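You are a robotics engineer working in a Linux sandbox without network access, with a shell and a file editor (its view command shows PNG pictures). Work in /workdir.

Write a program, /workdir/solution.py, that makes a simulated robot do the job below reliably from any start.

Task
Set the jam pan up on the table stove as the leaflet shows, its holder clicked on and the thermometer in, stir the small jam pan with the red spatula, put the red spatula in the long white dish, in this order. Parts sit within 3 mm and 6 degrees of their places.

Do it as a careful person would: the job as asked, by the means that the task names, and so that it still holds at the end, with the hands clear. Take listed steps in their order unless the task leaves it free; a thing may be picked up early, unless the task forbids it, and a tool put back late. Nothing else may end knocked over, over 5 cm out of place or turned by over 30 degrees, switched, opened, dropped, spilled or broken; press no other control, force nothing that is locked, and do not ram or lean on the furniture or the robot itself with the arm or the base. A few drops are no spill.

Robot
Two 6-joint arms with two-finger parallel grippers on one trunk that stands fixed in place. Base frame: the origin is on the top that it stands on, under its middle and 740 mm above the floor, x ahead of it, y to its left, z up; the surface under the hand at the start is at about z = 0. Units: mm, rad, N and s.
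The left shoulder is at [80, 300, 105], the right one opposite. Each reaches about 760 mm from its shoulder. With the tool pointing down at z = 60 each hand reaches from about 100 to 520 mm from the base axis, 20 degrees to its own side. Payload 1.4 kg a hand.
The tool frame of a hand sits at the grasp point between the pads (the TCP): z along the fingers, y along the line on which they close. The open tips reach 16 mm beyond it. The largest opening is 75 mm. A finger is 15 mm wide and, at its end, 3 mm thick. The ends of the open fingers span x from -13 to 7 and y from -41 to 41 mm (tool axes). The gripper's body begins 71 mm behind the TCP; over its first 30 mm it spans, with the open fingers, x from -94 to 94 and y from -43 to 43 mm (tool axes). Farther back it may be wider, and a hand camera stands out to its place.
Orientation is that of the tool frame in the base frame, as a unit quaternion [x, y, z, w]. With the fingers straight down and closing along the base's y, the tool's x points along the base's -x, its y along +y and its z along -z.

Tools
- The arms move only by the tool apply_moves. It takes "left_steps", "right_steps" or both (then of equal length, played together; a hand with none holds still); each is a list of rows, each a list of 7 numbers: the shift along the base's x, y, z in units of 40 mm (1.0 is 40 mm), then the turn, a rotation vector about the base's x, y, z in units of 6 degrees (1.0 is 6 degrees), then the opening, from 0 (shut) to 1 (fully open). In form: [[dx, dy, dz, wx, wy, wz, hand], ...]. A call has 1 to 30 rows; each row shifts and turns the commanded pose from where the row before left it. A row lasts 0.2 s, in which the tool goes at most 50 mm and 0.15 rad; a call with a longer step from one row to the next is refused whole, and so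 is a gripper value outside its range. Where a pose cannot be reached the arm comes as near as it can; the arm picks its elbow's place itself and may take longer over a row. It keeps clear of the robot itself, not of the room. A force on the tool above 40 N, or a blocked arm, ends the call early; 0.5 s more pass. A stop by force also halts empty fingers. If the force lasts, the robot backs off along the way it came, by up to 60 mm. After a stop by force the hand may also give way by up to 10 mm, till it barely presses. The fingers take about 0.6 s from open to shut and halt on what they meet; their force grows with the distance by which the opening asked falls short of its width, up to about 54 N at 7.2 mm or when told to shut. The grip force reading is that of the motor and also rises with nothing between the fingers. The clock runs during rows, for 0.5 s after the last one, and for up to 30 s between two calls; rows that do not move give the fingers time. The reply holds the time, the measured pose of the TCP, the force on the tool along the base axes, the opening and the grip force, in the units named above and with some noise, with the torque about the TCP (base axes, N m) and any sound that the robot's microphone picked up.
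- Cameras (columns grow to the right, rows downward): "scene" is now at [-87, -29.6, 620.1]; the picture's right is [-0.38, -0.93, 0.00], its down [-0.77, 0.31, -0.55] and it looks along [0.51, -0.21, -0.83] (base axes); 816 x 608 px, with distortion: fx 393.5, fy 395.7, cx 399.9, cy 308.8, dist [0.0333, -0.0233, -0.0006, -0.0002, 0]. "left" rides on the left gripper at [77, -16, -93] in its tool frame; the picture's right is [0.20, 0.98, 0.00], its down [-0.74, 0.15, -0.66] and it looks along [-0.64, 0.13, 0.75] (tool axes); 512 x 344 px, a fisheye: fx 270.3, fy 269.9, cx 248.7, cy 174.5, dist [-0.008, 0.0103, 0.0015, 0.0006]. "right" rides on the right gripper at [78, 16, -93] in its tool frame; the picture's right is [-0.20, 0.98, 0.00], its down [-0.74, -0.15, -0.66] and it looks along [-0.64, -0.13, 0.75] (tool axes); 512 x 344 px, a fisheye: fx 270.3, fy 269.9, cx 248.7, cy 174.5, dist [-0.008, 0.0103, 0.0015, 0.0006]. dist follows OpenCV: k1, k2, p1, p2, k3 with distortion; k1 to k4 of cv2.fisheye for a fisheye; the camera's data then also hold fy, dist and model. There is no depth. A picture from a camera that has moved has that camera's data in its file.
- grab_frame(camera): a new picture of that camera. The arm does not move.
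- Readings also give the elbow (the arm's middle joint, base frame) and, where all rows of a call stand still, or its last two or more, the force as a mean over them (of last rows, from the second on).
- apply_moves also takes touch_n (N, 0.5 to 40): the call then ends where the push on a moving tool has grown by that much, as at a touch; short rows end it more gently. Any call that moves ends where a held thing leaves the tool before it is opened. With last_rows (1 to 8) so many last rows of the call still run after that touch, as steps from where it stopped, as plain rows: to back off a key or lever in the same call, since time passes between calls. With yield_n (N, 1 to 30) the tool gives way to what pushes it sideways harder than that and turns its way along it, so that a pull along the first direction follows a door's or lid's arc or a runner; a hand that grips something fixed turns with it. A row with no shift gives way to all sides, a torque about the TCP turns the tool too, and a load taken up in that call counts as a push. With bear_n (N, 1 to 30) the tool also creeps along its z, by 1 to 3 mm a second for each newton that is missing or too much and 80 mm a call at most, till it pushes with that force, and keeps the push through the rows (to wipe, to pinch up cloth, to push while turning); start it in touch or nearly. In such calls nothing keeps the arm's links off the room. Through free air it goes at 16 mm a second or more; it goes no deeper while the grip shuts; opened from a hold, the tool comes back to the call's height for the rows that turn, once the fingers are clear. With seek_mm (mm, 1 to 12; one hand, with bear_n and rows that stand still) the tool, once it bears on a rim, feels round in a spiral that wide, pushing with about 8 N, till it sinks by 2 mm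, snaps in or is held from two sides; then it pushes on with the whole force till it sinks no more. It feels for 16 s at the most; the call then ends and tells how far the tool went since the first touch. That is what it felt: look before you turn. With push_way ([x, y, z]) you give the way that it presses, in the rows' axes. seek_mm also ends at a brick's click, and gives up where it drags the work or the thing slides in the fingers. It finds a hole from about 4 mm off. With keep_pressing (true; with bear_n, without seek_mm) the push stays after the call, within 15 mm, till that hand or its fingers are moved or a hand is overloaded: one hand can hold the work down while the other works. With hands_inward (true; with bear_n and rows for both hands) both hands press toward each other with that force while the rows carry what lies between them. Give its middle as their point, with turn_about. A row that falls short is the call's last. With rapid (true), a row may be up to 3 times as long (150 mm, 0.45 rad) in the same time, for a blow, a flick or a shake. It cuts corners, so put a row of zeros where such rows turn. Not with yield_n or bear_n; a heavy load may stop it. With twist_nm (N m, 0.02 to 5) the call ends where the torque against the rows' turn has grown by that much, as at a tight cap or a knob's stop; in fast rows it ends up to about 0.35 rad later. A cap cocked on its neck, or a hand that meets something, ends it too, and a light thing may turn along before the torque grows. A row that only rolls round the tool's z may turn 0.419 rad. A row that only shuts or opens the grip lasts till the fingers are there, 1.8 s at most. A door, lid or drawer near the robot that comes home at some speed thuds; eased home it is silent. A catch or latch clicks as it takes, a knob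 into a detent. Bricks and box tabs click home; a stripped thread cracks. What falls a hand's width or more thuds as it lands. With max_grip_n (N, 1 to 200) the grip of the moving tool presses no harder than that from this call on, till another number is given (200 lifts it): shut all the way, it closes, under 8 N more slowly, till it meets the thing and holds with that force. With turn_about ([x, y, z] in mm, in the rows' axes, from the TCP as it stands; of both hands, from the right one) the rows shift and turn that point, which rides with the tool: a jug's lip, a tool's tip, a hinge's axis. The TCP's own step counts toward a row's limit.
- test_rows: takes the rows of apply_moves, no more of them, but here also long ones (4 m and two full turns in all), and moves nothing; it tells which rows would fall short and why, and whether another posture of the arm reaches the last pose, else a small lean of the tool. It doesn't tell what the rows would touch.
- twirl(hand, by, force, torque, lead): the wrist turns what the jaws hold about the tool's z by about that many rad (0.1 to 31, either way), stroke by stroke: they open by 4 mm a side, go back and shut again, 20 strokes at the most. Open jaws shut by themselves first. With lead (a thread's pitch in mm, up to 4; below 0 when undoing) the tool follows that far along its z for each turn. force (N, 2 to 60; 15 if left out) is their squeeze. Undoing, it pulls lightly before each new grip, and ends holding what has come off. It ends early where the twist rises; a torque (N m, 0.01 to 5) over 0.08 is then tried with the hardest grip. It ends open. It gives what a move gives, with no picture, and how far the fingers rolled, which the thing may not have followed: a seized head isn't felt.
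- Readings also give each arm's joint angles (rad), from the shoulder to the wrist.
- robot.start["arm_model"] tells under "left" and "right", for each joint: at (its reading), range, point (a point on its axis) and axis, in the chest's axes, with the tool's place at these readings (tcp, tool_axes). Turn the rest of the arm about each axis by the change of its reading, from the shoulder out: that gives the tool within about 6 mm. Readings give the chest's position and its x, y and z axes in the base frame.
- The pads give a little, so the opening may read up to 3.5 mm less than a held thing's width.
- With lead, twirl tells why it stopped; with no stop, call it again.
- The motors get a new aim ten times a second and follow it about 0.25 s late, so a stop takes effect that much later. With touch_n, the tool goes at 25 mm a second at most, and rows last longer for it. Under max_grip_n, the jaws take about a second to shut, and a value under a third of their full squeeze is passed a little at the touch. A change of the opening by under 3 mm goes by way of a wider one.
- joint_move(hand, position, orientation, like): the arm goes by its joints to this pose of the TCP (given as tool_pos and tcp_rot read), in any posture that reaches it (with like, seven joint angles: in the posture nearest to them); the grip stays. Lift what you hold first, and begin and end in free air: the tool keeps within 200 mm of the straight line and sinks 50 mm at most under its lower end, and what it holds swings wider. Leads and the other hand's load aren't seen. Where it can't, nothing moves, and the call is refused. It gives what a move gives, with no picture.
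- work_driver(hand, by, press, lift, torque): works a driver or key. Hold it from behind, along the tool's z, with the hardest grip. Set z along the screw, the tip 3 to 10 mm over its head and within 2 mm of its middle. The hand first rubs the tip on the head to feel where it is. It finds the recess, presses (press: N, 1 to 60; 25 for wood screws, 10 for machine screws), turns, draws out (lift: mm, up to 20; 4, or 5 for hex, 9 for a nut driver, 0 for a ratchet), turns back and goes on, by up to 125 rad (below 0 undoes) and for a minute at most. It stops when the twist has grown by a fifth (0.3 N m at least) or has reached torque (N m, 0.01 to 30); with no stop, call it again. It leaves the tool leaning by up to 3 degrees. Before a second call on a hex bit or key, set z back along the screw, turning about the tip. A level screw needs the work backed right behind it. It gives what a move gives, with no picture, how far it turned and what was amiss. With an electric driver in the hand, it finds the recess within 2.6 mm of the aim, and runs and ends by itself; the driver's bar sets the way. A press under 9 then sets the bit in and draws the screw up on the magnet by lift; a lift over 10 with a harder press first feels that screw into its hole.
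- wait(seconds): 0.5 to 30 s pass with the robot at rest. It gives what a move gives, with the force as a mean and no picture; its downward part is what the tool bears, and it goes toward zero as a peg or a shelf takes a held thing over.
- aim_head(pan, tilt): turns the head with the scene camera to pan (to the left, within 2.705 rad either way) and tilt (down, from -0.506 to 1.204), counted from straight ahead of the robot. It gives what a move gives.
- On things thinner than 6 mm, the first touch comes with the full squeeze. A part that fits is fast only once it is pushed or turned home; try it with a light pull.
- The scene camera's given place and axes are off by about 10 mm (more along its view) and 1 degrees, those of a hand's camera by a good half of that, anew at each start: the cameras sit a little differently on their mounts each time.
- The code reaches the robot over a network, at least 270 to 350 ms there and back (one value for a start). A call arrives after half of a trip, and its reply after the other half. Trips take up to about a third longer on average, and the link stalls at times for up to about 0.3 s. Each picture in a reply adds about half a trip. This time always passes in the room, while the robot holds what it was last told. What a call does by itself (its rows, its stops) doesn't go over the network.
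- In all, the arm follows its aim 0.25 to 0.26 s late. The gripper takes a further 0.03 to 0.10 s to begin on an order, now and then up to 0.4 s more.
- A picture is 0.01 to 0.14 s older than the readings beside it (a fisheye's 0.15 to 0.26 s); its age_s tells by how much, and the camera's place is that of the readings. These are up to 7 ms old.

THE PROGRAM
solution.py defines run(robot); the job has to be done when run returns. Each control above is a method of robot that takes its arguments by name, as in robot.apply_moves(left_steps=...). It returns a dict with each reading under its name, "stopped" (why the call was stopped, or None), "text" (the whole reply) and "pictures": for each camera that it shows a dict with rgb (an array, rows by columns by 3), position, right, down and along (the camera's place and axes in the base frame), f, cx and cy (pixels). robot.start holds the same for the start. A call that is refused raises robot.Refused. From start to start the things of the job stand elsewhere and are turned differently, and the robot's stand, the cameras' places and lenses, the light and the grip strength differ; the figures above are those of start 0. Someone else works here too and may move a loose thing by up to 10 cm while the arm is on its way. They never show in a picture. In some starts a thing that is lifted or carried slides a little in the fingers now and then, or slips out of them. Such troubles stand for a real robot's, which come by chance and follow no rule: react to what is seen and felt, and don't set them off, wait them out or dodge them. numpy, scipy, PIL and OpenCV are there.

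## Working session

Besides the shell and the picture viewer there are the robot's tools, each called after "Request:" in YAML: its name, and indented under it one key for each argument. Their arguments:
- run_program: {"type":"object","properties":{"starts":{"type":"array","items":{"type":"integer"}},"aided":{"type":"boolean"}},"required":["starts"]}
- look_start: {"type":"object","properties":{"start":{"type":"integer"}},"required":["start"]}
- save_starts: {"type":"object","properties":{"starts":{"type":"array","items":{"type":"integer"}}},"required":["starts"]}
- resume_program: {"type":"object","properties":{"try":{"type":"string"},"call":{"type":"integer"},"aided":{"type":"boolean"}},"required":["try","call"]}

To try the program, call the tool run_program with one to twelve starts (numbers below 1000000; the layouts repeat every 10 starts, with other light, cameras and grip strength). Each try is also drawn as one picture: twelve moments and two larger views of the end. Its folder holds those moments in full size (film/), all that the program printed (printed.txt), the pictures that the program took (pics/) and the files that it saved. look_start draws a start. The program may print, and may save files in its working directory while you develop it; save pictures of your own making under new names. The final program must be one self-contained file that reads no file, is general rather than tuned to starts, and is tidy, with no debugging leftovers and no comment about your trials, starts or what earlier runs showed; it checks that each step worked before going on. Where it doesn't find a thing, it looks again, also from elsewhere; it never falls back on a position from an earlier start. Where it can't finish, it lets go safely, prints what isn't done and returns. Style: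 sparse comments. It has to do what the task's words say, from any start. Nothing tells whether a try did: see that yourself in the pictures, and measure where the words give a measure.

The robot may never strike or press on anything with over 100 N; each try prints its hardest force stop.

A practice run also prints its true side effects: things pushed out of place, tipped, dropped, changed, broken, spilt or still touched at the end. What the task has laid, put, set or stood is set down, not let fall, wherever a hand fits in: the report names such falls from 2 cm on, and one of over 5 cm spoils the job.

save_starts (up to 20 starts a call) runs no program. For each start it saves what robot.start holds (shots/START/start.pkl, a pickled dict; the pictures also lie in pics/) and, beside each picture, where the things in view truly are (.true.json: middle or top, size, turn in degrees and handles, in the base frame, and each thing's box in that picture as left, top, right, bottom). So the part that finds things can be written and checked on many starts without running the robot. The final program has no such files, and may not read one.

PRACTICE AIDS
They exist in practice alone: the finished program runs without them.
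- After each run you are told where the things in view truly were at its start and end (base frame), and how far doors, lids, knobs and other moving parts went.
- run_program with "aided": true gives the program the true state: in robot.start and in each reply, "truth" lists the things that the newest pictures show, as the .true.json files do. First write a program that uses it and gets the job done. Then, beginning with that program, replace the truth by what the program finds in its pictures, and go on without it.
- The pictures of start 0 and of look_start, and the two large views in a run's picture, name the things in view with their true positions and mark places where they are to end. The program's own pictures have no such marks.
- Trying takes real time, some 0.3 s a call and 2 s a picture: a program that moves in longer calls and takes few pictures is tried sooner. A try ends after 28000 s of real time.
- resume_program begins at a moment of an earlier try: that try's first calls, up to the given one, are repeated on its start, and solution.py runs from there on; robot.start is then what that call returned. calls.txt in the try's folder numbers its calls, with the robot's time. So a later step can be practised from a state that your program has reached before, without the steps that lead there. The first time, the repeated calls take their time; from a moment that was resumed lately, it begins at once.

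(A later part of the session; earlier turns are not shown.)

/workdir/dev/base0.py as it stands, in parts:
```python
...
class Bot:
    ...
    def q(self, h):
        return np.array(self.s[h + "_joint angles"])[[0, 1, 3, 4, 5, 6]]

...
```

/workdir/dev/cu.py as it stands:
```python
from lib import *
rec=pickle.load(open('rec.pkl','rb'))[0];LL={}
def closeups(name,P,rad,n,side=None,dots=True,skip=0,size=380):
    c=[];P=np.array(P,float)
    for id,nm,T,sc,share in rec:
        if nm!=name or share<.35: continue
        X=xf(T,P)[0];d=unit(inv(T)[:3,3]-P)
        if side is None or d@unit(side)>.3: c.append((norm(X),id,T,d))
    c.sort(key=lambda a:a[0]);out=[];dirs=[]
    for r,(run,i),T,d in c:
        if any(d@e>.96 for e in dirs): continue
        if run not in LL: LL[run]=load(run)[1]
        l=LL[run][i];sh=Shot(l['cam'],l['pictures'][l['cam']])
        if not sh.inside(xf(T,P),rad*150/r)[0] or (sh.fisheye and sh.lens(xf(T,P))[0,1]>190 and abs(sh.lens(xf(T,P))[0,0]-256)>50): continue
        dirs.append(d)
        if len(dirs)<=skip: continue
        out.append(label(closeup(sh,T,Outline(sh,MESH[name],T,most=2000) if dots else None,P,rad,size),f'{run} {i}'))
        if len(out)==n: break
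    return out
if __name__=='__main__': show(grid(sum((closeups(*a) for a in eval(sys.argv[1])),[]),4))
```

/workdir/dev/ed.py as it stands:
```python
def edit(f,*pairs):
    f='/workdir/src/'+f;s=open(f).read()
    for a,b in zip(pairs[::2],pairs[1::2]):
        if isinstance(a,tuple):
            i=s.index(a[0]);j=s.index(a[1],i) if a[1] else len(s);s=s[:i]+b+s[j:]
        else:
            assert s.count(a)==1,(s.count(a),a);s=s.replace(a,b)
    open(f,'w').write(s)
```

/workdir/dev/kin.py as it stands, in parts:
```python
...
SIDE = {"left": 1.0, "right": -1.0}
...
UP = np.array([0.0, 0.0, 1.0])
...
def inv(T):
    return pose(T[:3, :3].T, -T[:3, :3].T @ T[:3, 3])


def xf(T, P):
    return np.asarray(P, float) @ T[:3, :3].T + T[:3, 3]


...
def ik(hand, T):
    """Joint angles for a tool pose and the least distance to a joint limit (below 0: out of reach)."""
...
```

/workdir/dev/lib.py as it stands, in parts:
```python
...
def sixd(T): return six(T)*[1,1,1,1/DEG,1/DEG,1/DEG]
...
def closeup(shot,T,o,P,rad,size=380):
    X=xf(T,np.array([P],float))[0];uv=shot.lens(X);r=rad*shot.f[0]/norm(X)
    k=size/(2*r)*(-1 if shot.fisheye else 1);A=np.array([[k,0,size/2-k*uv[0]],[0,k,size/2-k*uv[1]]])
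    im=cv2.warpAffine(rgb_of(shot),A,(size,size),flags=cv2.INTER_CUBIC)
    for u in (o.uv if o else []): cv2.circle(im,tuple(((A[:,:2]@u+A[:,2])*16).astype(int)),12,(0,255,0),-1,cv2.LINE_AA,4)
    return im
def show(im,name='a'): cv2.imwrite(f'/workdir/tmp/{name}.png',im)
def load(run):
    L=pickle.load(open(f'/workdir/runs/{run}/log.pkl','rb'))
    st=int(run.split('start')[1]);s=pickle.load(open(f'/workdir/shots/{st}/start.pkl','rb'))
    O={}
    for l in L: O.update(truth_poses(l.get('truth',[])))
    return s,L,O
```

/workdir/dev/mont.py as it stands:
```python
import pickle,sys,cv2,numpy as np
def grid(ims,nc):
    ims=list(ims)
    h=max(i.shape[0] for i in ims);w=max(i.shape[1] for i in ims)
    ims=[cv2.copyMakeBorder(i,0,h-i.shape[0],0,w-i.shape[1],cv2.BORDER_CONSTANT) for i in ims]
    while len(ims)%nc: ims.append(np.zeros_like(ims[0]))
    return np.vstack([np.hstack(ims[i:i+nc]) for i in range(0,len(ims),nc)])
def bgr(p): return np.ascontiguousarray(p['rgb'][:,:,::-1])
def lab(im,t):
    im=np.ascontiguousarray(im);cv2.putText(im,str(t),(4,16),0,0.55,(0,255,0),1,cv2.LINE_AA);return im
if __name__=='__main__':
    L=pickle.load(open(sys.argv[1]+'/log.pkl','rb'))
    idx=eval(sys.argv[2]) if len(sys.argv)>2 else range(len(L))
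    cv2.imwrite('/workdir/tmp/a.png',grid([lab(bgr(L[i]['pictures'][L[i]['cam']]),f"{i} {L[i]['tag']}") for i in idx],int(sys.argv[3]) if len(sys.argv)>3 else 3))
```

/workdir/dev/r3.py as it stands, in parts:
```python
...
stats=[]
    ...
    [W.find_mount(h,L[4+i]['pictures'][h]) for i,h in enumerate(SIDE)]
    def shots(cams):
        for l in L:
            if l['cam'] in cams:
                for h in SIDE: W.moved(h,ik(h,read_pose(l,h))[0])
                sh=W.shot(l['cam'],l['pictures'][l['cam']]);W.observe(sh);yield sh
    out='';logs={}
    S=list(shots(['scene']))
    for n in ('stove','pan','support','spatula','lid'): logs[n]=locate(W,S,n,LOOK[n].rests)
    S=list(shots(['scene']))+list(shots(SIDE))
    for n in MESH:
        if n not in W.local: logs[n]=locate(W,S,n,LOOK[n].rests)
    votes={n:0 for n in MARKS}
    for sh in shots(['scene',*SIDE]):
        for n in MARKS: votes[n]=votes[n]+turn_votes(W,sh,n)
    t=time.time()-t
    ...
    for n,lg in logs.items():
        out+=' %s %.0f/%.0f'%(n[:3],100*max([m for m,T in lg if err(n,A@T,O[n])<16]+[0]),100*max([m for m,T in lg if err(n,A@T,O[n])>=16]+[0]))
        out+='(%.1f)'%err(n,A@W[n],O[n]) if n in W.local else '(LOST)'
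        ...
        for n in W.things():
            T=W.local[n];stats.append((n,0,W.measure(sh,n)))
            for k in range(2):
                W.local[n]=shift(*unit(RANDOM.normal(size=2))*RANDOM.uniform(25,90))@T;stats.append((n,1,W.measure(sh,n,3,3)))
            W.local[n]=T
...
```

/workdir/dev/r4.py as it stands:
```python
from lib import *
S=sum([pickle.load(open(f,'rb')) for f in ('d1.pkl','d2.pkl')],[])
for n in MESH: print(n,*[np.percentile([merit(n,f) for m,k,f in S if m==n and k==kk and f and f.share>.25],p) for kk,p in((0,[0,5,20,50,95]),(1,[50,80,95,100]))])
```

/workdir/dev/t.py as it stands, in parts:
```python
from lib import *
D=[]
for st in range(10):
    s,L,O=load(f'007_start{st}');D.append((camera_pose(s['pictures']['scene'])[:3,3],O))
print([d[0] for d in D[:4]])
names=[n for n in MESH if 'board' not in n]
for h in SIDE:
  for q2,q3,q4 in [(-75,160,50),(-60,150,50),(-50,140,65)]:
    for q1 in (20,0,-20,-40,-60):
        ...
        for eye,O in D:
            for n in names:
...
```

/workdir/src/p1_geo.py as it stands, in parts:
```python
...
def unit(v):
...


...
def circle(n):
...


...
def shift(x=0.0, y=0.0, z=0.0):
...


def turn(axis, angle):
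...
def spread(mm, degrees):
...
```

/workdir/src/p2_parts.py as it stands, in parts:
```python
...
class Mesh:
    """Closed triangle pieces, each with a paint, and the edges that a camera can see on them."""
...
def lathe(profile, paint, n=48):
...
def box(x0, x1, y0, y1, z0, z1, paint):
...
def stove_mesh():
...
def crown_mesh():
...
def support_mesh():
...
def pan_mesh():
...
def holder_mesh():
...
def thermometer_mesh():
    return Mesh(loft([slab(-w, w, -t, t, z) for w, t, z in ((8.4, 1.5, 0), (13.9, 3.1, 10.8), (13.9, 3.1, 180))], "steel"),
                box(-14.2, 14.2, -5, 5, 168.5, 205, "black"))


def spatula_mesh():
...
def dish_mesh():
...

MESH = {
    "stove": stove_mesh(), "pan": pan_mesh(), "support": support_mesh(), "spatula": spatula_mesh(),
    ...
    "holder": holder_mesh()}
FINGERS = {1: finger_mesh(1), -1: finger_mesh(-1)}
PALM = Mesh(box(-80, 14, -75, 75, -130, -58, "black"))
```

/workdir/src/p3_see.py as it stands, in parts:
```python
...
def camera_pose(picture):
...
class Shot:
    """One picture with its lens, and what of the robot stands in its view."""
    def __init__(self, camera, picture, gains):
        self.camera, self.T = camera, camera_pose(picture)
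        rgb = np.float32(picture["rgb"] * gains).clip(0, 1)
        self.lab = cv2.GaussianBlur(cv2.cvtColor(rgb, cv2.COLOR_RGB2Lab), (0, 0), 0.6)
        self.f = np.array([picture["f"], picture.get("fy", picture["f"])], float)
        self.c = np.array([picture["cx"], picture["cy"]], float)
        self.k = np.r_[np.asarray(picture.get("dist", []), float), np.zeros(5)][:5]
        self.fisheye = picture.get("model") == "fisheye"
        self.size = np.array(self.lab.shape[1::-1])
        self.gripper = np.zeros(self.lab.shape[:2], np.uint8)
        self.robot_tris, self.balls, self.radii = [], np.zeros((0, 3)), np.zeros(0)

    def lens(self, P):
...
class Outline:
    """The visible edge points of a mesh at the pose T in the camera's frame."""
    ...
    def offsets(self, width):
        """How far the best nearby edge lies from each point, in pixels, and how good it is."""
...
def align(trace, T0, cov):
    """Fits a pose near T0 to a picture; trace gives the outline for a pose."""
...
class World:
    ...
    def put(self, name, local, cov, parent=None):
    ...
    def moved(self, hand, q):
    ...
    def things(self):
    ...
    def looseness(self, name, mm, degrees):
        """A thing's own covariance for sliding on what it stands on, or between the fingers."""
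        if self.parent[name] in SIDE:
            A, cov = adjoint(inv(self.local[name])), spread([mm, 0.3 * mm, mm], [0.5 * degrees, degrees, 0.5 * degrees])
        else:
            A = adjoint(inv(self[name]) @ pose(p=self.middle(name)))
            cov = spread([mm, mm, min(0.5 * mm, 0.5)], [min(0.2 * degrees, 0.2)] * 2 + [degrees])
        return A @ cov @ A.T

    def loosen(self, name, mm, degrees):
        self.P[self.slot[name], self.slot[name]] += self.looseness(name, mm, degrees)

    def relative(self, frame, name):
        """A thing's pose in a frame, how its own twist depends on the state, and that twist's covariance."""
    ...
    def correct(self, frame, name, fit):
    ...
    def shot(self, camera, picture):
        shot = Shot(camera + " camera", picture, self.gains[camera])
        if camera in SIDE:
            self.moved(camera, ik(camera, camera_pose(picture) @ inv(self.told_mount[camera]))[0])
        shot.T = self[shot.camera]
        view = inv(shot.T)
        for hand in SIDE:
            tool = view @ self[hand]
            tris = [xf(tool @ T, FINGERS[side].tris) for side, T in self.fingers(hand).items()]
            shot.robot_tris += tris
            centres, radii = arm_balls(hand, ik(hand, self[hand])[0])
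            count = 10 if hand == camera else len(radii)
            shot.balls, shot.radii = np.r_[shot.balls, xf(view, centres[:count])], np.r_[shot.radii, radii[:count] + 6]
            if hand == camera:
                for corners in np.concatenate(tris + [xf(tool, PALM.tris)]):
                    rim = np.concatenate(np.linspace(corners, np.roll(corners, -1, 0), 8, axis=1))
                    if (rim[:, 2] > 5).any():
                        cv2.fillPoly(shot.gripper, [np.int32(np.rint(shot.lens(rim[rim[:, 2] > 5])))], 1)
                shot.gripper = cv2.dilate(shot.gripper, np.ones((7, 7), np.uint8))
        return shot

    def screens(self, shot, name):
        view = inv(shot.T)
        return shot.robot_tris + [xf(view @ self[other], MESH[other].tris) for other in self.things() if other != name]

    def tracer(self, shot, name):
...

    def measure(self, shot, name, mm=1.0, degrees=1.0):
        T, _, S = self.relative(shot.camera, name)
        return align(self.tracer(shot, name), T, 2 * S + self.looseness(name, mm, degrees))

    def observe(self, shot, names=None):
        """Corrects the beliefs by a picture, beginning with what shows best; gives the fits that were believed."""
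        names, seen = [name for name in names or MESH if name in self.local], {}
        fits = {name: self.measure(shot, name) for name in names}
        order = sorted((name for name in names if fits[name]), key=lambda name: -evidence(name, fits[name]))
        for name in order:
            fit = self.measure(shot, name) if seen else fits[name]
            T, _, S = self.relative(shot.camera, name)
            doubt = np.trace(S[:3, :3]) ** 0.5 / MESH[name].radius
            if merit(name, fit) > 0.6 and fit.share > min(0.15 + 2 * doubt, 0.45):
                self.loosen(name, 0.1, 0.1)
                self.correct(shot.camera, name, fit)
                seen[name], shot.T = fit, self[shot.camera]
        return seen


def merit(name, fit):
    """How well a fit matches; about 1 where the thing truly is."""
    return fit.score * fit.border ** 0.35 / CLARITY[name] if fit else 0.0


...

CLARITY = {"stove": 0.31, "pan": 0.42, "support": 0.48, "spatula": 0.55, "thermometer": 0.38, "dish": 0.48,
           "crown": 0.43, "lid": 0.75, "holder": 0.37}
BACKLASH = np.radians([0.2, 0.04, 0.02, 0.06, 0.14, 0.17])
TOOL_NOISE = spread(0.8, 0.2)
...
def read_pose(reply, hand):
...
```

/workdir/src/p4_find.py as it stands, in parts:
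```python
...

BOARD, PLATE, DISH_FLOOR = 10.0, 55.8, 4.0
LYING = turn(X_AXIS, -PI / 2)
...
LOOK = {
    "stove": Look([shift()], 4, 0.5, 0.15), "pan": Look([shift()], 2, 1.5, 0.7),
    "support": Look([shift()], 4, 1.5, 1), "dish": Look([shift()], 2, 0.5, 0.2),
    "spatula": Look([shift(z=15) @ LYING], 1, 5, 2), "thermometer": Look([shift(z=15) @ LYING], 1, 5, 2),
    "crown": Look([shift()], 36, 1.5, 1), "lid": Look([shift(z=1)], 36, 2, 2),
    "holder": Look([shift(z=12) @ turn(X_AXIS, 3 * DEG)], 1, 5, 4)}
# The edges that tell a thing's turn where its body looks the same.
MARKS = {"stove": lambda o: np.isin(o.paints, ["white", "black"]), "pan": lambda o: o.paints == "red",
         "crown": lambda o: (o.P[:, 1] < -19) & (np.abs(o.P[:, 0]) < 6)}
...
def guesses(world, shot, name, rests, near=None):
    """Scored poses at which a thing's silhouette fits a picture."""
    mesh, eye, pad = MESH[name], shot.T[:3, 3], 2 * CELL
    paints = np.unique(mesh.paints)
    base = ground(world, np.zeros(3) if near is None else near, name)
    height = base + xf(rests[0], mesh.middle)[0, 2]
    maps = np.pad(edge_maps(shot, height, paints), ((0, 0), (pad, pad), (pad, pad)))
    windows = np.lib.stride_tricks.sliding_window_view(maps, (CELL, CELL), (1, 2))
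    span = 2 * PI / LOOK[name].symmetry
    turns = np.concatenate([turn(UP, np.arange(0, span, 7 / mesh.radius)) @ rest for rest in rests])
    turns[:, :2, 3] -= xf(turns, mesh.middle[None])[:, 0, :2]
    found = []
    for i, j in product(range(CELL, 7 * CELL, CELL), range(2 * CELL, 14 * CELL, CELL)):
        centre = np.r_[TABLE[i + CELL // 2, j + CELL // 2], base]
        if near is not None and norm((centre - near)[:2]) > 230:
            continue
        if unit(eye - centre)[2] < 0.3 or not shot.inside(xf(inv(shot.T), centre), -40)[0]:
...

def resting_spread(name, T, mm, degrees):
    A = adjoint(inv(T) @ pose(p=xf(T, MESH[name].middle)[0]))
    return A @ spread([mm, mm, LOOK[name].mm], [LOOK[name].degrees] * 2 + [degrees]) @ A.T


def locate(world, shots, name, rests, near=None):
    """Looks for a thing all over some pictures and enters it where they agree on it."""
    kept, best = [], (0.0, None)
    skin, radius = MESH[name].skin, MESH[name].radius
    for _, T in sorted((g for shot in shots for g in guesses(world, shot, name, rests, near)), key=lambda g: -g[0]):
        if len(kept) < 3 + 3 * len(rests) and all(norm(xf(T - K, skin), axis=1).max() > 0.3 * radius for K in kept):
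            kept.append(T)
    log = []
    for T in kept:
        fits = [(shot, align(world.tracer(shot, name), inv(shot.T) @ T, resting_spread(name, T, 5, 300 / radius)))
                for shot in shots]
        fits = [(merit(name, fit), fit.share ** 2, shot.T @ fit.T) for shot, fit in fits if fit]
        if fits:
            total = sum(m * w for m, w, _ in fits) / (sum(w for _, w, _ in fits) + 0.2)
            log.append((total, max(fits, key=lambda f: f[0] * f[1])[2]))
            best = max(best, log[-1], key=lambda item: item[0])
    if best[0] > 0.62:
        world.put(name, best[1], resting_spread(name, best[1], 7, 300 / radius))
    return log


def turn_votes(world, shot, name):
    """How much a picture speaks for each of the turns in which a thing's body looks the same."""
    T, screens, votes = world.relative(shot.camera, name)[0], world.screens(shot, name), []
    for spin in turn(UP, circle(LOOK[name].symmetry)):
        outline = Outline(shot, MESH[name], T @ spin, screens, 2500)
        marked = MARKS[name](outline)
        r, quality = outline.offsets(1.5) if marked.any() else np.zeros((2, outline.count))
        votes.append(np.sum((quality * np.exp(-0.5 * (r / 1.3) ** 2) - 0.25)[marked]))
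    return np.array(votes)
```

```bash
cd /workdir/dev; python - <<'E'
from ed import edit
edit('p2_parts.py',('MESH = {','FINGERS = {'),'''def lid_mesh():
    profile = [(0, 0), (9, 0), (9, 6.3), (25.4, 6.3), (26.4, 7.3), (26.4, 13.7), (25.4, 14.7), (0, 16)]
    return Mesh(lathe(profile, "black", 36))


BOARD, PLATE, DISH_FLOOR = 10.0, 55.8, 4.0
LYING = turn(X_AXIS, -PI / 2)
# symmetry: the turns in which a body looks the same; rests: how it may lie on what is under it;
# slack: how far its height and tilt may differ from that (mm, degrees); clarity: the score of a true fit.
Part = namedtuple("Part", "mesh symmetry rests slack clarity")
PARTS = {
    "stove": Part(stove_mesh(), 4, [shift()], (0.5, 0.15), 0.30),
    "pan": Part(pan_mesh(), 2, [shift()], (1.5, 0.7), 0.42),
    "support": Part(support_mesh(), 4, [shift()], (1.5, 1), 0.48),
    "spatula": Part(spatula_mesh(), 1, [shift(z=17) @ LYING], (4, 1.5), 0.55),
    "lid": Part(lid_mesh(), 36, [shift(z=1.5)], (2, 2), 0.72),
    "dish": Part(dish_mesh(), 2, [shift()], (0.5, 0.2), 0.5),
    "thermometer": Part(thermometer_mesh(), 1, [shift(z=17) @ LYING], (4, 1.5), 0.4),
    "crown": Part(crown_mesh(), 36, [shift()], (1.5, 1), 0.42),
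    "holder": Part(holder_mesh(), 1, [shift(z=13) @ turn(X_AXIS, 3 * DEG)], (4, 3), 0.37)}
MESH = {name: part.mesh for name, part in PARTS.items()}
''')
edit('p3_see.py',('CLARITY = {','BACKLASH ='),'','CLARITY[name]','PARTS[name].clarity',
'''            cov = spread([mm, mm, min(0.5 * mm, 0.5)], [min(0.2 * degrees, 0.2)] * 2 + [degrees])''',
'''            height, tilt = np.minimum(PARTS[name].slack, (mm, degrees))
            cov = spread([mm, mm, height], [tilt, tilt, degrees])''',
'''        shot.T = self[shot.camera]
        view = inv(shot.T)
        for hand''','''        shot.T, shot.q = self[shot.camera], dict(self.q)
        view = inv(shot.T)
        for hand''',
'self.camera, self.T = camera, camera_pose(picture)','self.camera, self.T, self.q = camera, camera_pose(picture), {}',
'    def screens(','''    def recall(self, shot):
        """Goes back to the arms' postures of an earlier picture."""
        for hand in SIDE:
            self.moved(hand, shot.q[hand])
        shot.T = self[shot.camera]
        return shot

    def screens(''',
'''    def loosen(self''','''    def enter(self, name, T, mm, degrees, parent=None):
        self.put(name, inv(self[parent]) @ T, 0, parent)
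        self.loosen(name, mm, degrees)

    def loosen(self''',
('    def measure(','    def observe('),'''    def measure(self, shot, name, wide=True):
        T, _, S = self.relative(shot.camera, name)
        trace = self.tracer(shot, name)
        fit = align(trace, T, 2 * S + self.looseness(name, 0.7, 0.7))
        if wide and fit and fit.share > 0.3 and merit(name, fit) < 0.95:
            other = align(trace, T, 2 * S + self.looseness(name, 7, 5))
            if merit(name, other) > merit(name, fit) + 0.12 and other.share > 0.3:
                return other
        return fit

''')
edit('p4_find.py',('BOARD, PLATE','# The edges that tell'),'',
'span = 2 * PI / LOOK','span = 2 * PI / PARTS','circle(LOOK','circle(PARTS',
('def resting_spread','def locate'),'',
'guesses(world, shot, name, rests, near)), key','guesses(world, world.recall(shot), name, rests, near)), key',
('        fits = [(shot, align','        if fits:'),'''        world.enter(name, T, 5, 300 / radius)
        fits = [(shot, world.measure(world.recall(shot), name, False)) for shot in shots]
        fits = [(merit(name, fit), fit.share ** 2, shot, fit) for shot, fit in fits if fit]
''',
'max(fits, key=lambda f: f[0] * f[1])[2]))','T, *max(fits, key=lambda f: f[0] * f[1])[2:]))',
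('    if best[0] > 0.62','    return log'),'''    world.local.pop(name, None)
    if best[0] > 0.66:
        _, T, shot, fit = best
        world.enter(name, T, 15, 600 / radius)
        world.correct(world.recall(shot).camera, name, fit)
''')
s=open('r3.py').read().replace('LOOK','PARTS').replace('for m,T in lg','for m,T,*_ in lg').replace('<16]','<30]').replace('>=16]','>=30]')
a=s.index('    def shots(');b=s.index("        for n in MARKS: votes")
s=s[:a]+'''    S=[]
    for l in L:
        for h in SIDE: W.moved(h,ik(h,read_pose(l,h))[0])
        S.append(W.shot(l['cam'],l['pictures'][l['cam']]))
    out='';logs={}
    for n in list(MESH)[:5]: logs[n]=locate(W,S[::3],n,PARTS[n].rests)
    for sh in S: W.observe(W.recall(sh))
    for n in MESH:
        if n not in W.local: logs[n]=locate(W,S,n,PARTS[n].rests)
    votes={n:0 for n in MARKS}
    for sh in S:
        W.observe(W.recall(sh))
'''+s[b:]
s=s.replace("    for sh in shots(['scene',*SIDE]):\n        for n in W.things","    for sh in S:\n        W.recall(sh)\n        for n in W.things").replace('W.measure(sh,n,3,3)','W.measure(sh,n)').replace('for k in range(2)','for k in range(1)')
open('r3.py','w').write(s)
E
time (python r3.py "range(5)" d1.pkl > o1 & python r3.py "range(5,10)" d2.pkl > o2; wait; cat o1 o2); python r4.py 1
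```

```text
Traceback (most recent call last):
  File "/workdir/dev/r3.py", line 14, in <module>
    for n in list(MESH)[:5]: logs[n]=locate(W,S[::3],n,PARTS[n].rests)
                                     ~~~~~~^^^^^^^^^^^^^^^^^^^^^^^^^^^
  File "/workdir/src/p4_find.py", line 90, in locate
    total = sum(m * w for m, w, _ in fits) / (sum(w for _, w, _ in fits) + 0.2)
            ~~~^^^^^^^^^^^^^^^^^^^^^^^^^^^
  File "/workdir/src/p4_find.py", line 90, in <genexpr>
    total = sum(m * w for m, w, _ in fits) / (sum(w for _, w, _ in fits) + 0.2)
                          ^^^^^^^
ValueError: too many values to unpack (expected 3)
Traceback (most recent call last):
  File "/workdir/dev/r3.py", line 14, in <module>
    for n in list(MESH)[:5]: logs[n]=locate(W,S[::3],n,PARTS[n].rests)
                                     ~~~~~~^^^^^^^^^^^^^^^^^^^^^^^^^^^
  File "/workdir/src/p4_find.py", line 90, in locate
    total = sum(m * w for m, w, _ in fits) / (sum(w for _, w, _ in fits) + 0.2)
            ~~~^^^^^^^^^^^^^^^^^^^^^^^^^^^
  File "/workdir/src/p4_find.py", line 90, in <genexpr>
    total = sum(m * w for m, w, _ in fits) / (sum(w for _, w, _ in fits) + 0.2)
                          ^^^^^^^
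ValueError: too many values to unpack (expected 3)

real	0m3.660s
user	0m6.893s
sys	0m0.232s
Traceback (most recent call last):
  File "/workdir/dev/r4.py", line 2, in <module>
    S=sum([pickle.load(open(f,'rb')) for f in ('d1.pkl','d2.pkl')],[])
TypeError: can only concatenate list (not "tuple") to list
```

```bash
cd /workdir/dev; sed -i 's/for m, w, _ in fits/for m, w, *_ in fits/; s/for _, w, _ in fits/for _, w, *_ in fits/' ../src/p4_find.py
time (python r3.py "range(5)" d1.pkl > o1 & python r3.py "range(5,10)" d2.pkl > o2; wait; cat o1 o2 | sed 's/array//g'); python r4.py 1
```

```text
0 38s  sto 117/26(0.0) pan 95/59(3.9) sup 114/113(2.4) spa 101/56(3.6) lid 74/12(3.5) dis 105/58(4.0) the 96/95(22.5) cro 100/36(1.4) hol 88/30(6.3) 
      ('stove', ([  2., -14., -15., -27.]), 0) ('pan', ([ -3., -36.]), 0) ('crown', ([7., 5., 4., 3.]), -152) -0.0
1 40s  sto 118/21(0.0) pan 78/55(1.5) sup 104/102(2.4) spa 101/96(6.5) lid 102/14(3.2) dis 117/62(5.5) the 97/44(7.2) cro 102/9(2.7) hol 107/48(3.0) 
      ('stove', ([ 16., -13., -17., -26.]), 0) ('pan', ([ -3., -19.]), 0) ('crown', ([9., 5., 5., 4.]), -2) 0.0
2 39s  sto 100/25(0.0) pan 95/60(2.4) sup 105/89(3.5) spa 99/62(6.0) lid 98/15(3.5) dis 99/77(3.7) the 96/61(11.9) cro 96/9(2.4) hol 85/29(2.2) 
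      ('stove', ([ 40.,  -8., -14., -23.]), 0) ('pan', ([ -2., -37.]), 0) ('crown', ([4., 1., 1., 1.]), 37) -1.0
3 41s  sto 114/112(0.0) pan 67/47(3.5) sup 104/104(2.5) spa 0/100(3.8) lid 109/27(1.8) dis 120/78(2.7) the 100/42(6.3) cro 106/10(1.8) hol 86/22(1.4) 
      ('stove', ([ 10., -16., -19., -27.]), 0) ('pan', ([ -3., -21.]), 0) ('crown', ([11.,  0.,  0.,  0.]), -2) -0.0
4 45s  sto 104/31(0.0) pan 95/73(3.1) sup 91/57(1.7) spa 91/68(3.8) lid 86/30(3.5) dis 94/50(3.9) the 101/53(10.2) cro 85/11(4.3) hol 0/31(LOST) 
      ('stove', ([ 30., -10., -14., -25.]), 0) ('pan', ([ -2., -34.]), 0) ('crown', ([1., 1., 0., 0.]), 36) 0.0
5 41s  sto 121/23(0.0) pan 73/54(4.8) sup 119/120(4.6) spa 102/98(3.8) lid 91/17(3.8) dis 121/74(1.5) the 98/44(6.9) cro 98/7(2.4) hol 99/35(2.8) 
      ('stove', ([  1., -15., -21., -22.]), 0) ('pan', ([ -2., -22.]), -1) ('crown', ([6., 3., 3., 2.]), -3) -1.0
6 40s  sto 100/34(0.0) pan 89/56(4.2) sup 87/53(4.3) spa 86/76(4.4) lid 87/22(4.7) dis 99/48(4.8) the 96/92(9.4) cro 82/12(4.5) hol 84/34(4.6) 
      ('stove', ([ 25.,  -9., -10., -23.]), 0) ('pan', ([ -2., -32.]), 0) ('crown', ([ 3.,  2.,  1., -0.]), -164) 0.0
7 39s  sto 94/28(0.0) pan 94/70(3.8) sup 106/106(2.4) spa 103/61(6.9) lid 101/14(4.6) dis 113/49(2.3) the 96/50(12.9) cro 86/15(3.5) hol 99/50(5.2) 
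      ('stove', ([  4., -12., -27., -30.]), 0) ('pan', ([ 28., -14.]), -1) ('crown', ([8., 7., 5., 5.]), -162) 0.0
8 41s  sto 116/27(0.0) pan 92/61(3.9) sup 112/112(1.8) spa 102/102(4.0) lid 90/17(1.5) dis 111/60(2.2) the 94/58(12.3) cro 93/6(1.9) hol 91/42(3.8) 
      ('stove', ([  2., -11., -17., -24.]), 0) ('pan', ([ -3., -33.]), 0) ('crown', ([7., 6., 5., 2.]), 47) 0.0
9 48s  sto 102/32(0.0) pan 90/56(3.6) sup 98/99(4.9) spa 93/75(4.5) lid 104/27(2.7) dis 102/67(3.5) the 100/49(9.7) cro 94/10(1.4) hol 93/37(2.3) 
      ('stove', ([ 24., -11., -16., -23.]), 0) ('pan', ([ -2., -35.]), 0) ('crown', ([6., 6., 6., 5.]), -161) -1.0
stove [0.75 0.92 1.07 1.19 1.33] [0.35 1.07 1.24 1.33]
pan [0.67 0.78 0.89 0.95 1.1 ] [0.14 0.94 1.07 1.14]
support [0.73 0.9  0.99 1.12 1.28] [0.04 0.91 1.12 1.29]
spatula [0.25 0.49 0.84 1.07 1.29] [0.33 0.72 1.02 1.3 ]
lid [0.44 0.92 1.03 1.13 1.23] [0.02 0.03 0.96 1.14]
dish [0.62 0.74 0.97 1.24 1.44] [0.6  0.88 1.26 1.33]
thermometer [0.75 0.88 1.01 1.06 1.21] [0.37 0.56 1.07 1.16]
crown [0.46 0.65 0.84 0.96 1.27] [0.06 0.1  0.22 0.95]
holder [0.57 0.64 0.79 1.   1.24] [0.04 0.18 0.65 1.18]
real	3m47.074s
user	7m23.273s
sys	0m0.852s
```

```bash
cd /workdir/dev; python - <<'E'
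s=open('r3.py').read()
s=s[:s.index("    for sh in S:\n        W.recall(sh)\n        for n in W.things")]+'''    for n in W.things(): print(n,sixd(inv(O[n])@A@W[n]),np.sqrt(np.diag(W.P[W.slot[n],W.slot[n]]))*[1,1,1,57,57,57])
    for sh in (S[0],S[2],S[6],S[8]):
        W.recall(sh);n='thermometer';T=W.relative(sh.camera,n)[0]
        class o: uv=np.concatenate([W.tracer(sh,m)(W.relative(sh.camera,m)[0]).uv for m in W.things()])
        stats.append(closeup(sh,T,o,[-80,0,90],170,480))
show(grid(stats,4))
'''
open('t.py','w').write(s)
E
python t.py "[0,4]"
```

```text
0 53s  sto 117/26(0.0) pan 95/59(3.9) sup 114/113(2.4) spa 101/56(3.6) lid 74/12(3.5) dis 105/58(4.0) the 96/95(22.5) cro 100/36(1.4) hol 88/30(6.3) 
      ('stove', array([  2., -14., -15., -27.]), 0) ('pan', array([ -3., -36.]), 0) ('crown', array([7., 5., 4., 3.]), -152) -0.0
stove [ 0. -0.  0.  0. -0. -0.] [2.24 1.9  0.49 0.2  0.22 0.34]
pan [-0.93 -2.03  1.65  0.59 -0.02 -0.28] [2.21 3.22 0.86 0.25 0.22 0.42]
support [-1.43  0.28 -0.29 -0.4  -0.7  90.03] [1.8  3.   0.75 0.24 0.23 0.33]
spatula [ 2.88  1.48  0.18  1.14 -0.42 -0.93] [2.61 1.93 2.49 0.41 0.51 0.58]
lid [ -0.34   1.31   0.76   0.94   0.14 174.77] [2.61 2.44 1.4  0.87 0.89 7.64]
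dish [   0.77    0.46    2.94    0.31    1.07 -179.78] [2.84 2.68 0.52 0.25 0.23 0.47]
thermometer [21.04  6.56  3.42  0.88 -3.89  1.25] [4.46 2.27 2.88 0.73 1.39 0.95]
crown [  0.67  -0.05   0.19  -0.34  -0.41 151.51] [2.45 2.19 1.23 0.75 0.68 2.15]
holder [ 4.66  1.21 -3.13  0.73 -1.61  0.96] [2.02 2.24 1.39 0.82 0.99 0.77]
4 56s  sto 104/31(0.0) pan 93/57(2.7) sup 91/58(2.0) spa 91/67(3.6) lid 91/21(2.9) dis 95/49(3.2) the 102/65(9.8) cro 82/10(3.8) hol 0/31(LOST) 
      ('stove', array([ 28., -10., -13., -24.]), 0) ('pan', array([ -2., -34.]), 0) ('crown', array([1., 1., 0., 0.]), 27) 0.0
stove [-0.  0.  0. -0.  0. -0.] [3.11 2.53 0.51 0.22 0.23 0.35]
pan [-1.51 -0.67  1.63 -0.11 -0.08 -0.25] [2.78 3.66 0.83 0.27 0.23 0.46]
support [ 1.37  0.59 -0.31 -0.36 -0.53 -0.01] [2.61 3.31 0.78 0.25 0.25 0.36]
spatula [ 0.6   2.69  1.74  1.13  0.27 -0.9 ] [3.07 2.15 3.68 0.45 0.56 0.62]
lid [ -2.17  -0.22  -1.32  -0.15   0.88 178.9 ] [3.76 3.05 1.56 1.03 1.09 9.87]
dish [  -0.37    1.49   -0.05   -0.02    0.48 -179.31] [3.36 3.87 0.52 0.26 0.23 0.5 ]
thermometer [ 6.    4.48  4.84 -0.22  0.12  1.16] [3.95 2.36 4.06 0.58 0.92 0.87]
crown [  1.21   1.61  -0.81   0.22  -0.06 -26.57] [3.52 2.76 1.28 0.77 0.69 3.15]
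```

View /workdir/tmp/a.png

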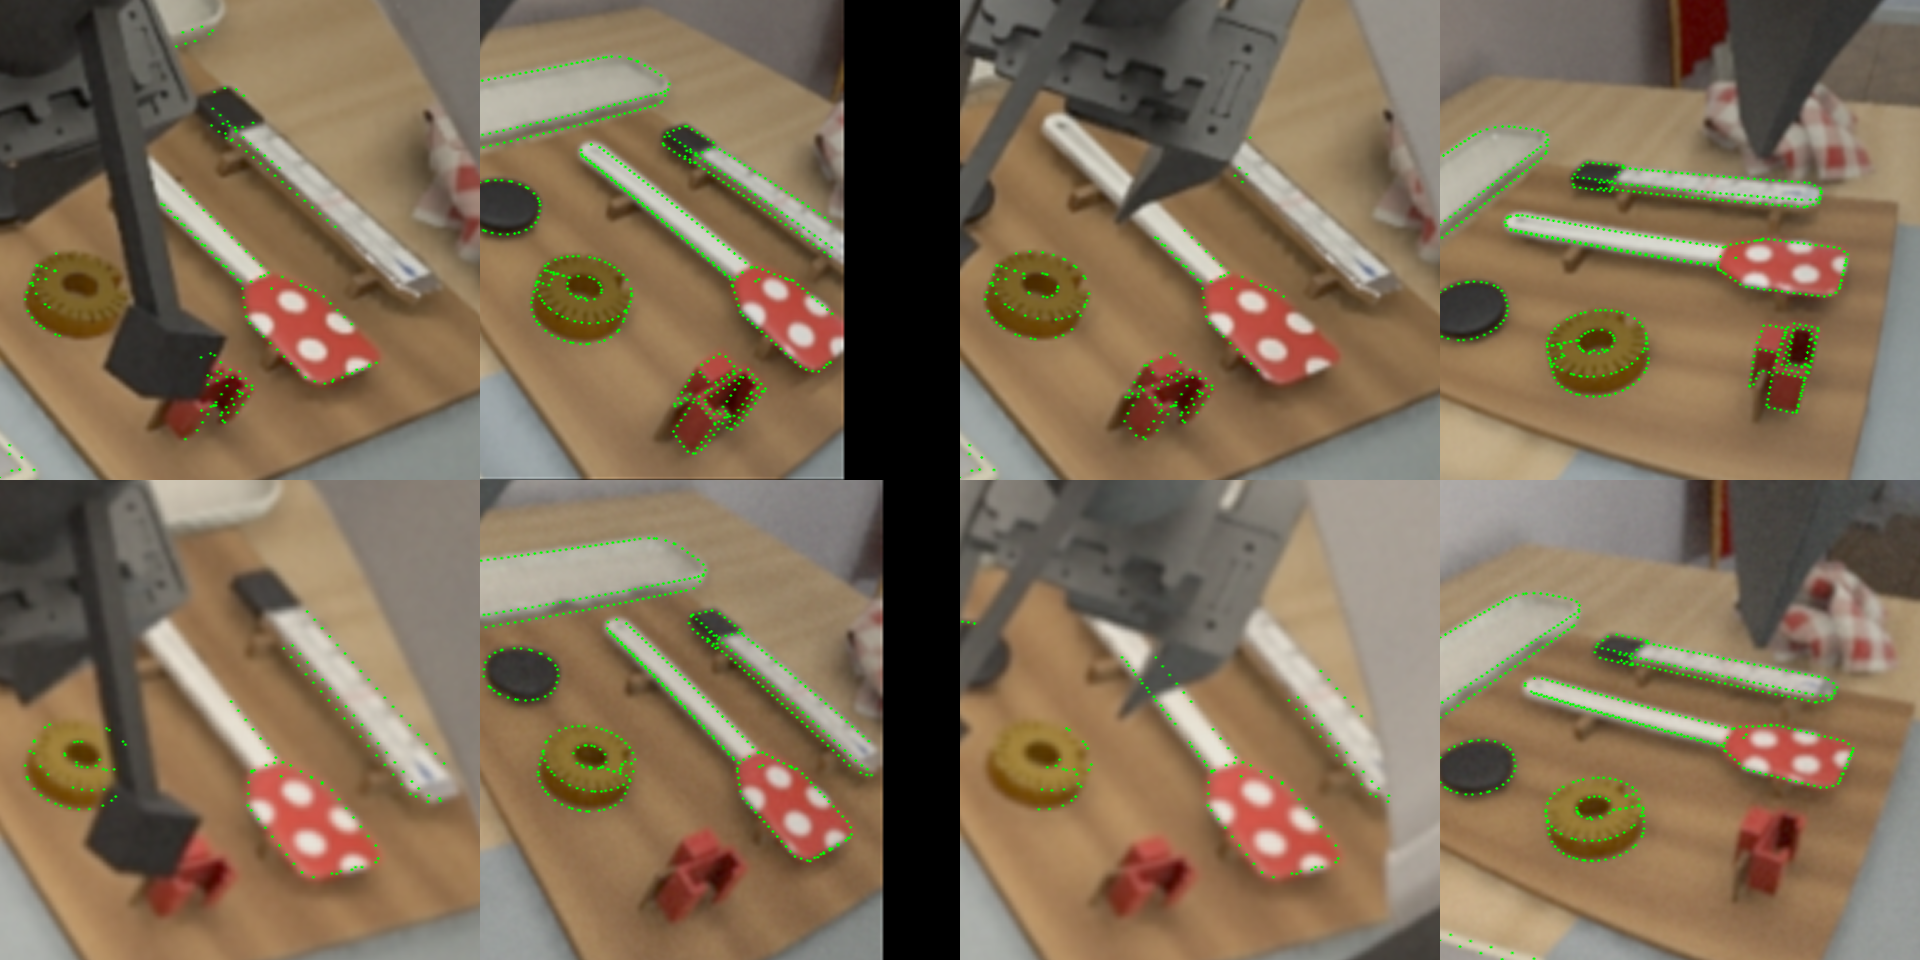

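```bash
cd /workdir/dev; sed -i "s/sh=Shot(l\['cam'\],l\['pictures'\]\[l\['cam'\]\])/sh=Shot(l['cam'],l['pictures'][l['cam']],1\/255)/" cu.py; python cu.py "[('thermometer',[0,0,25],42,4),('thermometer',[0,0,175],42,4),('crown',[0,0,8],40,4,None,False)]"
```

```text
(no output)
```

View /workdir/tmp/a.png

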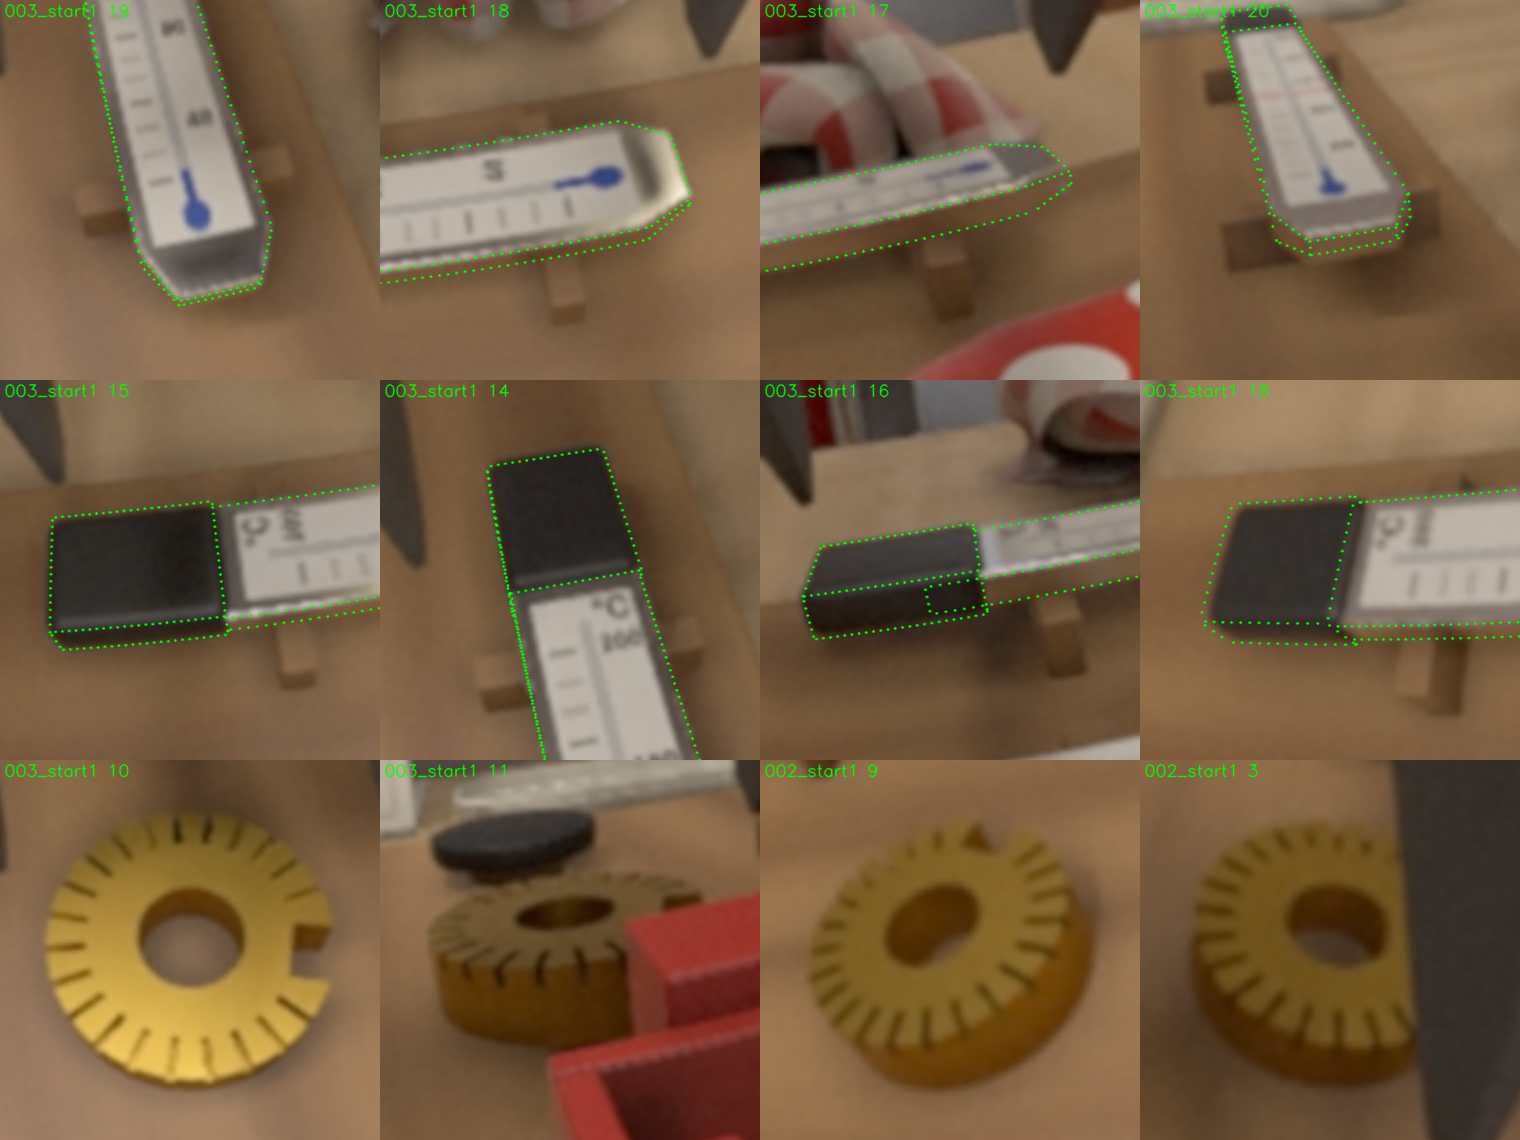

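```bash
cd /workdir/dev; python - <<'E'
from ed import edit
edit('p2_parts.py','box(-14.2, 14.2, -5, 5, 168.5, 205, "black"))','box(-11.6, 11.6, -3.4, -2, 12, 162.5, "white"), box(-14.4, 14.4, -5, 5, 168.5, 205, "black"))')
E
cat > t.py <<'E'
from lib import *
from scipy.ndimage import median_filter,uniform_filter1d
rec=pickle.load(open('rec.pkl','rb'))[0];LL={}
for (run,i),nm,T,sc,share in sorted(rec,key=lambda r:norm(r[2][:3,3])):
    if nm!='crown' or share<.9 or norm(T[:3,3])>420: continue
    if run not in LL: LL[run]=load(run)[1]
    l=LL[run][i];sh=Shot(l['cam'],l['pictures'][l['cam']],1/255);v=[]
    for spin in turn(UP,circle(36)):
        o=Outline(sh,MESH[nm],T@spin,(),2500);m=MARKS[nm](o);r,q=o.offsets(1.5);v.append(np.sum((q*np.exp(-.5*(r/1.3)**2)-.25)[m]))
    v=np.array(v)
    P=xf(T@turn(UP,circle(72)),np.array([(x,-y,16.3) for x in np.linspace(-4.5,4.5,7) for y in (22,23.5,25)]))
    c=cv2.remap(sh.lab,np.float32(sh.lens(P)),None,cv2.INTER_LINEAR).mean(1)
    a,b=c-np.roll(c,5,0),c-np.roll(c,-5,0);d=np.sqrt(np.sum(a*b,1).clip(0))
    print(run,i,'d %.0f el %.0f az %.0f'%(norm(T[:3,3]),np.arcsin(unit(inv(T)[:3,3])[2])/DEG,np.arctan2(inv(T)[0,3],-inv(T)[1,3])/DEG),'edges %.0f/%.0f'%(v[[-1,0,1]].max(),v[3:-2].max()),'probe %.1f/%.1f'%(d[[-2,-1,0,1,2]].max(),d[5:-4].max()),(d.argmax()+36)%72-36)
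E
python t.py
```

```text
003_start1 10 d 168 el 73 az -85 edges 10/4 probe 28.5/13.3 0
002_start1 9 d 239 el 44 az -122 edges 3/3 probe 11.0/3.6 0
002_start1 5 d 245 el 53 az -48 edges 5/2 probe 33.6/9.1 0
002_start1 6 d 251 el 38 az -25 edges 3/3 probe 25.1/8.6 0
002_start1 8 d 255 el 40 az -115 edges 2/4 probe 11.5/3.0 0
005_start3 61 d 258 el 58 az -39 edges 5/4 probe 35.4/12.7 0
005_start3 54 d 259 el 58 az -48 edges 6/3 probe 26.5/8.7 0
005_start3 46 d 260 el 54 az -32 edges 5/3 probe 33.5/12.7 0
005_start3 51 d 260 el 59 az -26 edges 5/4 probe 44.3/16.8 0
005_start3 64 d 264 el 60 az -35 edges 4/3 probe 31.5/8.7 0
005_start15 67 d 266 el 57 az -57 edges 5/3 probe 27.7/5.8 0
005_start3 42 d 272 el 56 az -58 edges 5/4 probe 31.0/11.9 0
002_start1 2 d 272 el 47 az -76 edges 5/1 probe 20.9/6.7 0
003_start1 19 d 272 el 38 az -21 edges 3/5 probe 21.0/8.2 0
005_start3 43 d 274 el 57 az -25 edges 4/5 probe 39.3/14.5 0
005_start3 66 d 274 el 48 az -45 edges 4/4 probe 29.4/9.8 0
005_start1 45 d 277 el 55 az -99 edges 2/2 probe 17.3/5.3 0
005_start15 70 d 282 el 54 az -63 edges 6/1 probe 31.4/10.0 0
005_start15 54 d 283 el 45 az -35 edges 4/4 probe 31.3/9.3 0
005_start3 60 d 283 el 52 az -67 edges 7/3 probe 27.0/9.7 0
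005_start1 57 d 286 el 54 az -73 edges 6/2 probe 22.8/3.9 0
005_start3 49 d 287 el 56 az -62 edges 6/3 probe 31.3/12.4 0
005_start15 55 d 290 el 64 az -51 edges 3/2 probe 43.4/14.7 0
005_start3 70 d 290 el 60 az -79 edges 7/2 probe 17.6/6.0 0
005_start15 50 d 291 el 49 az -104 edges 3/3 probe 21.5/6.2 0
005_start3 48 d 292 el 58 az -52 edges 6/3 probe 28.8/9.2 0
002_start1 4 d 293 el 31 az -61 edges 3/0 probe 24.2/5.2 0
005_start15 20 d 300 el 44 az -170 edges 1/2 probe 9.4/2.8 0
005_start15 47 d 301 el 52 az -68 edges 5/3 probe 29.8/8.3 0
003_start1 20 d 301 el 19 az -37 edges 1/1 probe 18.9/7.5 0
005_start15 45 d 301 el 49 az -35 edges 3/2 probe 32.0/9.9 0
005_start15 61 d 302 el 42 az -20 edges 3/3 probe 25.8/8.6 0
005_start15 44 d 304 el 47 az -16 edges 3/3 probe 33.6/10.2 0
005_start15 23 d 308 el 39 az -119 edges 1/1 probe 14.8/3.4 0
005_start15 52 d 309 el 52 az -78 edges 5/3 probe 26.7/3.1 0
005_start1 46 d 310 el 46 az -37 edges 2/2 probe 27.8/6.3 0
005_start1 44 d 310 el 49 az -67 edges 4/3 probe 28.2/6.4 0
005_start3 67 d 310 el 54 az -78 edges 7/2 probe 25.7/7.9 0
005_start15 19 d 311 el 44 az -118 edges 2/3 probe 17.6/3.0 0
005_start15 24 d 313 el 45 az -156 edges 1/4 probe 12.2/4.2 0
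005_start3 47 d 314 el 62 az -87 edges 3/3 probe 27.0/7.9 0
005_start1 42 d 317 el 66 az -85 edges 3/3 probe 25.3/6.5 0
005_start3 69 d 325 el 77 az -103 edges 4/2 probe 22.8/4.1 0
005_start3 30 d 327 el 45 az -161 edges 1/3 probe 7.0/2.3 0
005_start15 6 d 344 el 38 az -156 edges 0/1 probe 9.7/3.5 0
007_start3 5 d 350 el 51 az -58 edges 4/4 probe 31.1/10.0 0
005_start1 41 d 355 el 66 az -110 edges 2/3 probe 24.3/7.8 0
005_start3 68 d 360 el 46 az -120 edges 3/3 probe 13.1/4.5 0
005_start15 17 d 360 el 34 az -127 edges 0/1 probe 13.1/3.5 0
007_start3 2 d 363 el 50 az -50 edges 4/4 probe 28.3/8.3 0
007_start1 5 d 366 el 51 az -60 edges 3/2 probe 29.6/6.5 0
007_start1 2 d 379 el 49 az -56 edges 3/3 probe 27.1/5.4 0
007_start7 11 d 384 el 44 az -123 edges 1/4 probe 8.6/3.4 1
007_start5 5 d 387 el 48 az -60 edges 0/-1 probe 2.5/10.8 -15
007_start9 11 d 388 el 44 az -124 edges 1/3 probe 6.6/3.5 2
007_start0 11 d 389 el 44 az -126 edges 2/3 probe 7.1/2.4 -2
007_start8 11 d 390 el 44 az -123 edges 1/2 probe 7.9/3.0 1
007_start5 2 d 397 el 47 az -53 edges -3/-1 probe 0.0/14.5 20
007_start6 11 d 397 el 44 az -123 edges 0/2 probe 5.4/2.4 1
005_start3 9 d 401 el 38 az -147 edges -0/2 probe 5.2/1.6 -1
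007_start2 11 d 403 el 42 az -127 edges 0/1 probe 7.2/3.1 1
007_start4 11 d 413 el 43 az -123 edges 0/2 probe 8.5/3.9 0
007_start0 2 d 414 el 42 az -117 edges 2/3 probe 6.6/2.2 1
007_start7 2 d 417 el 41 az -113 edges 1/3 probe 11.0/4.4 1
```

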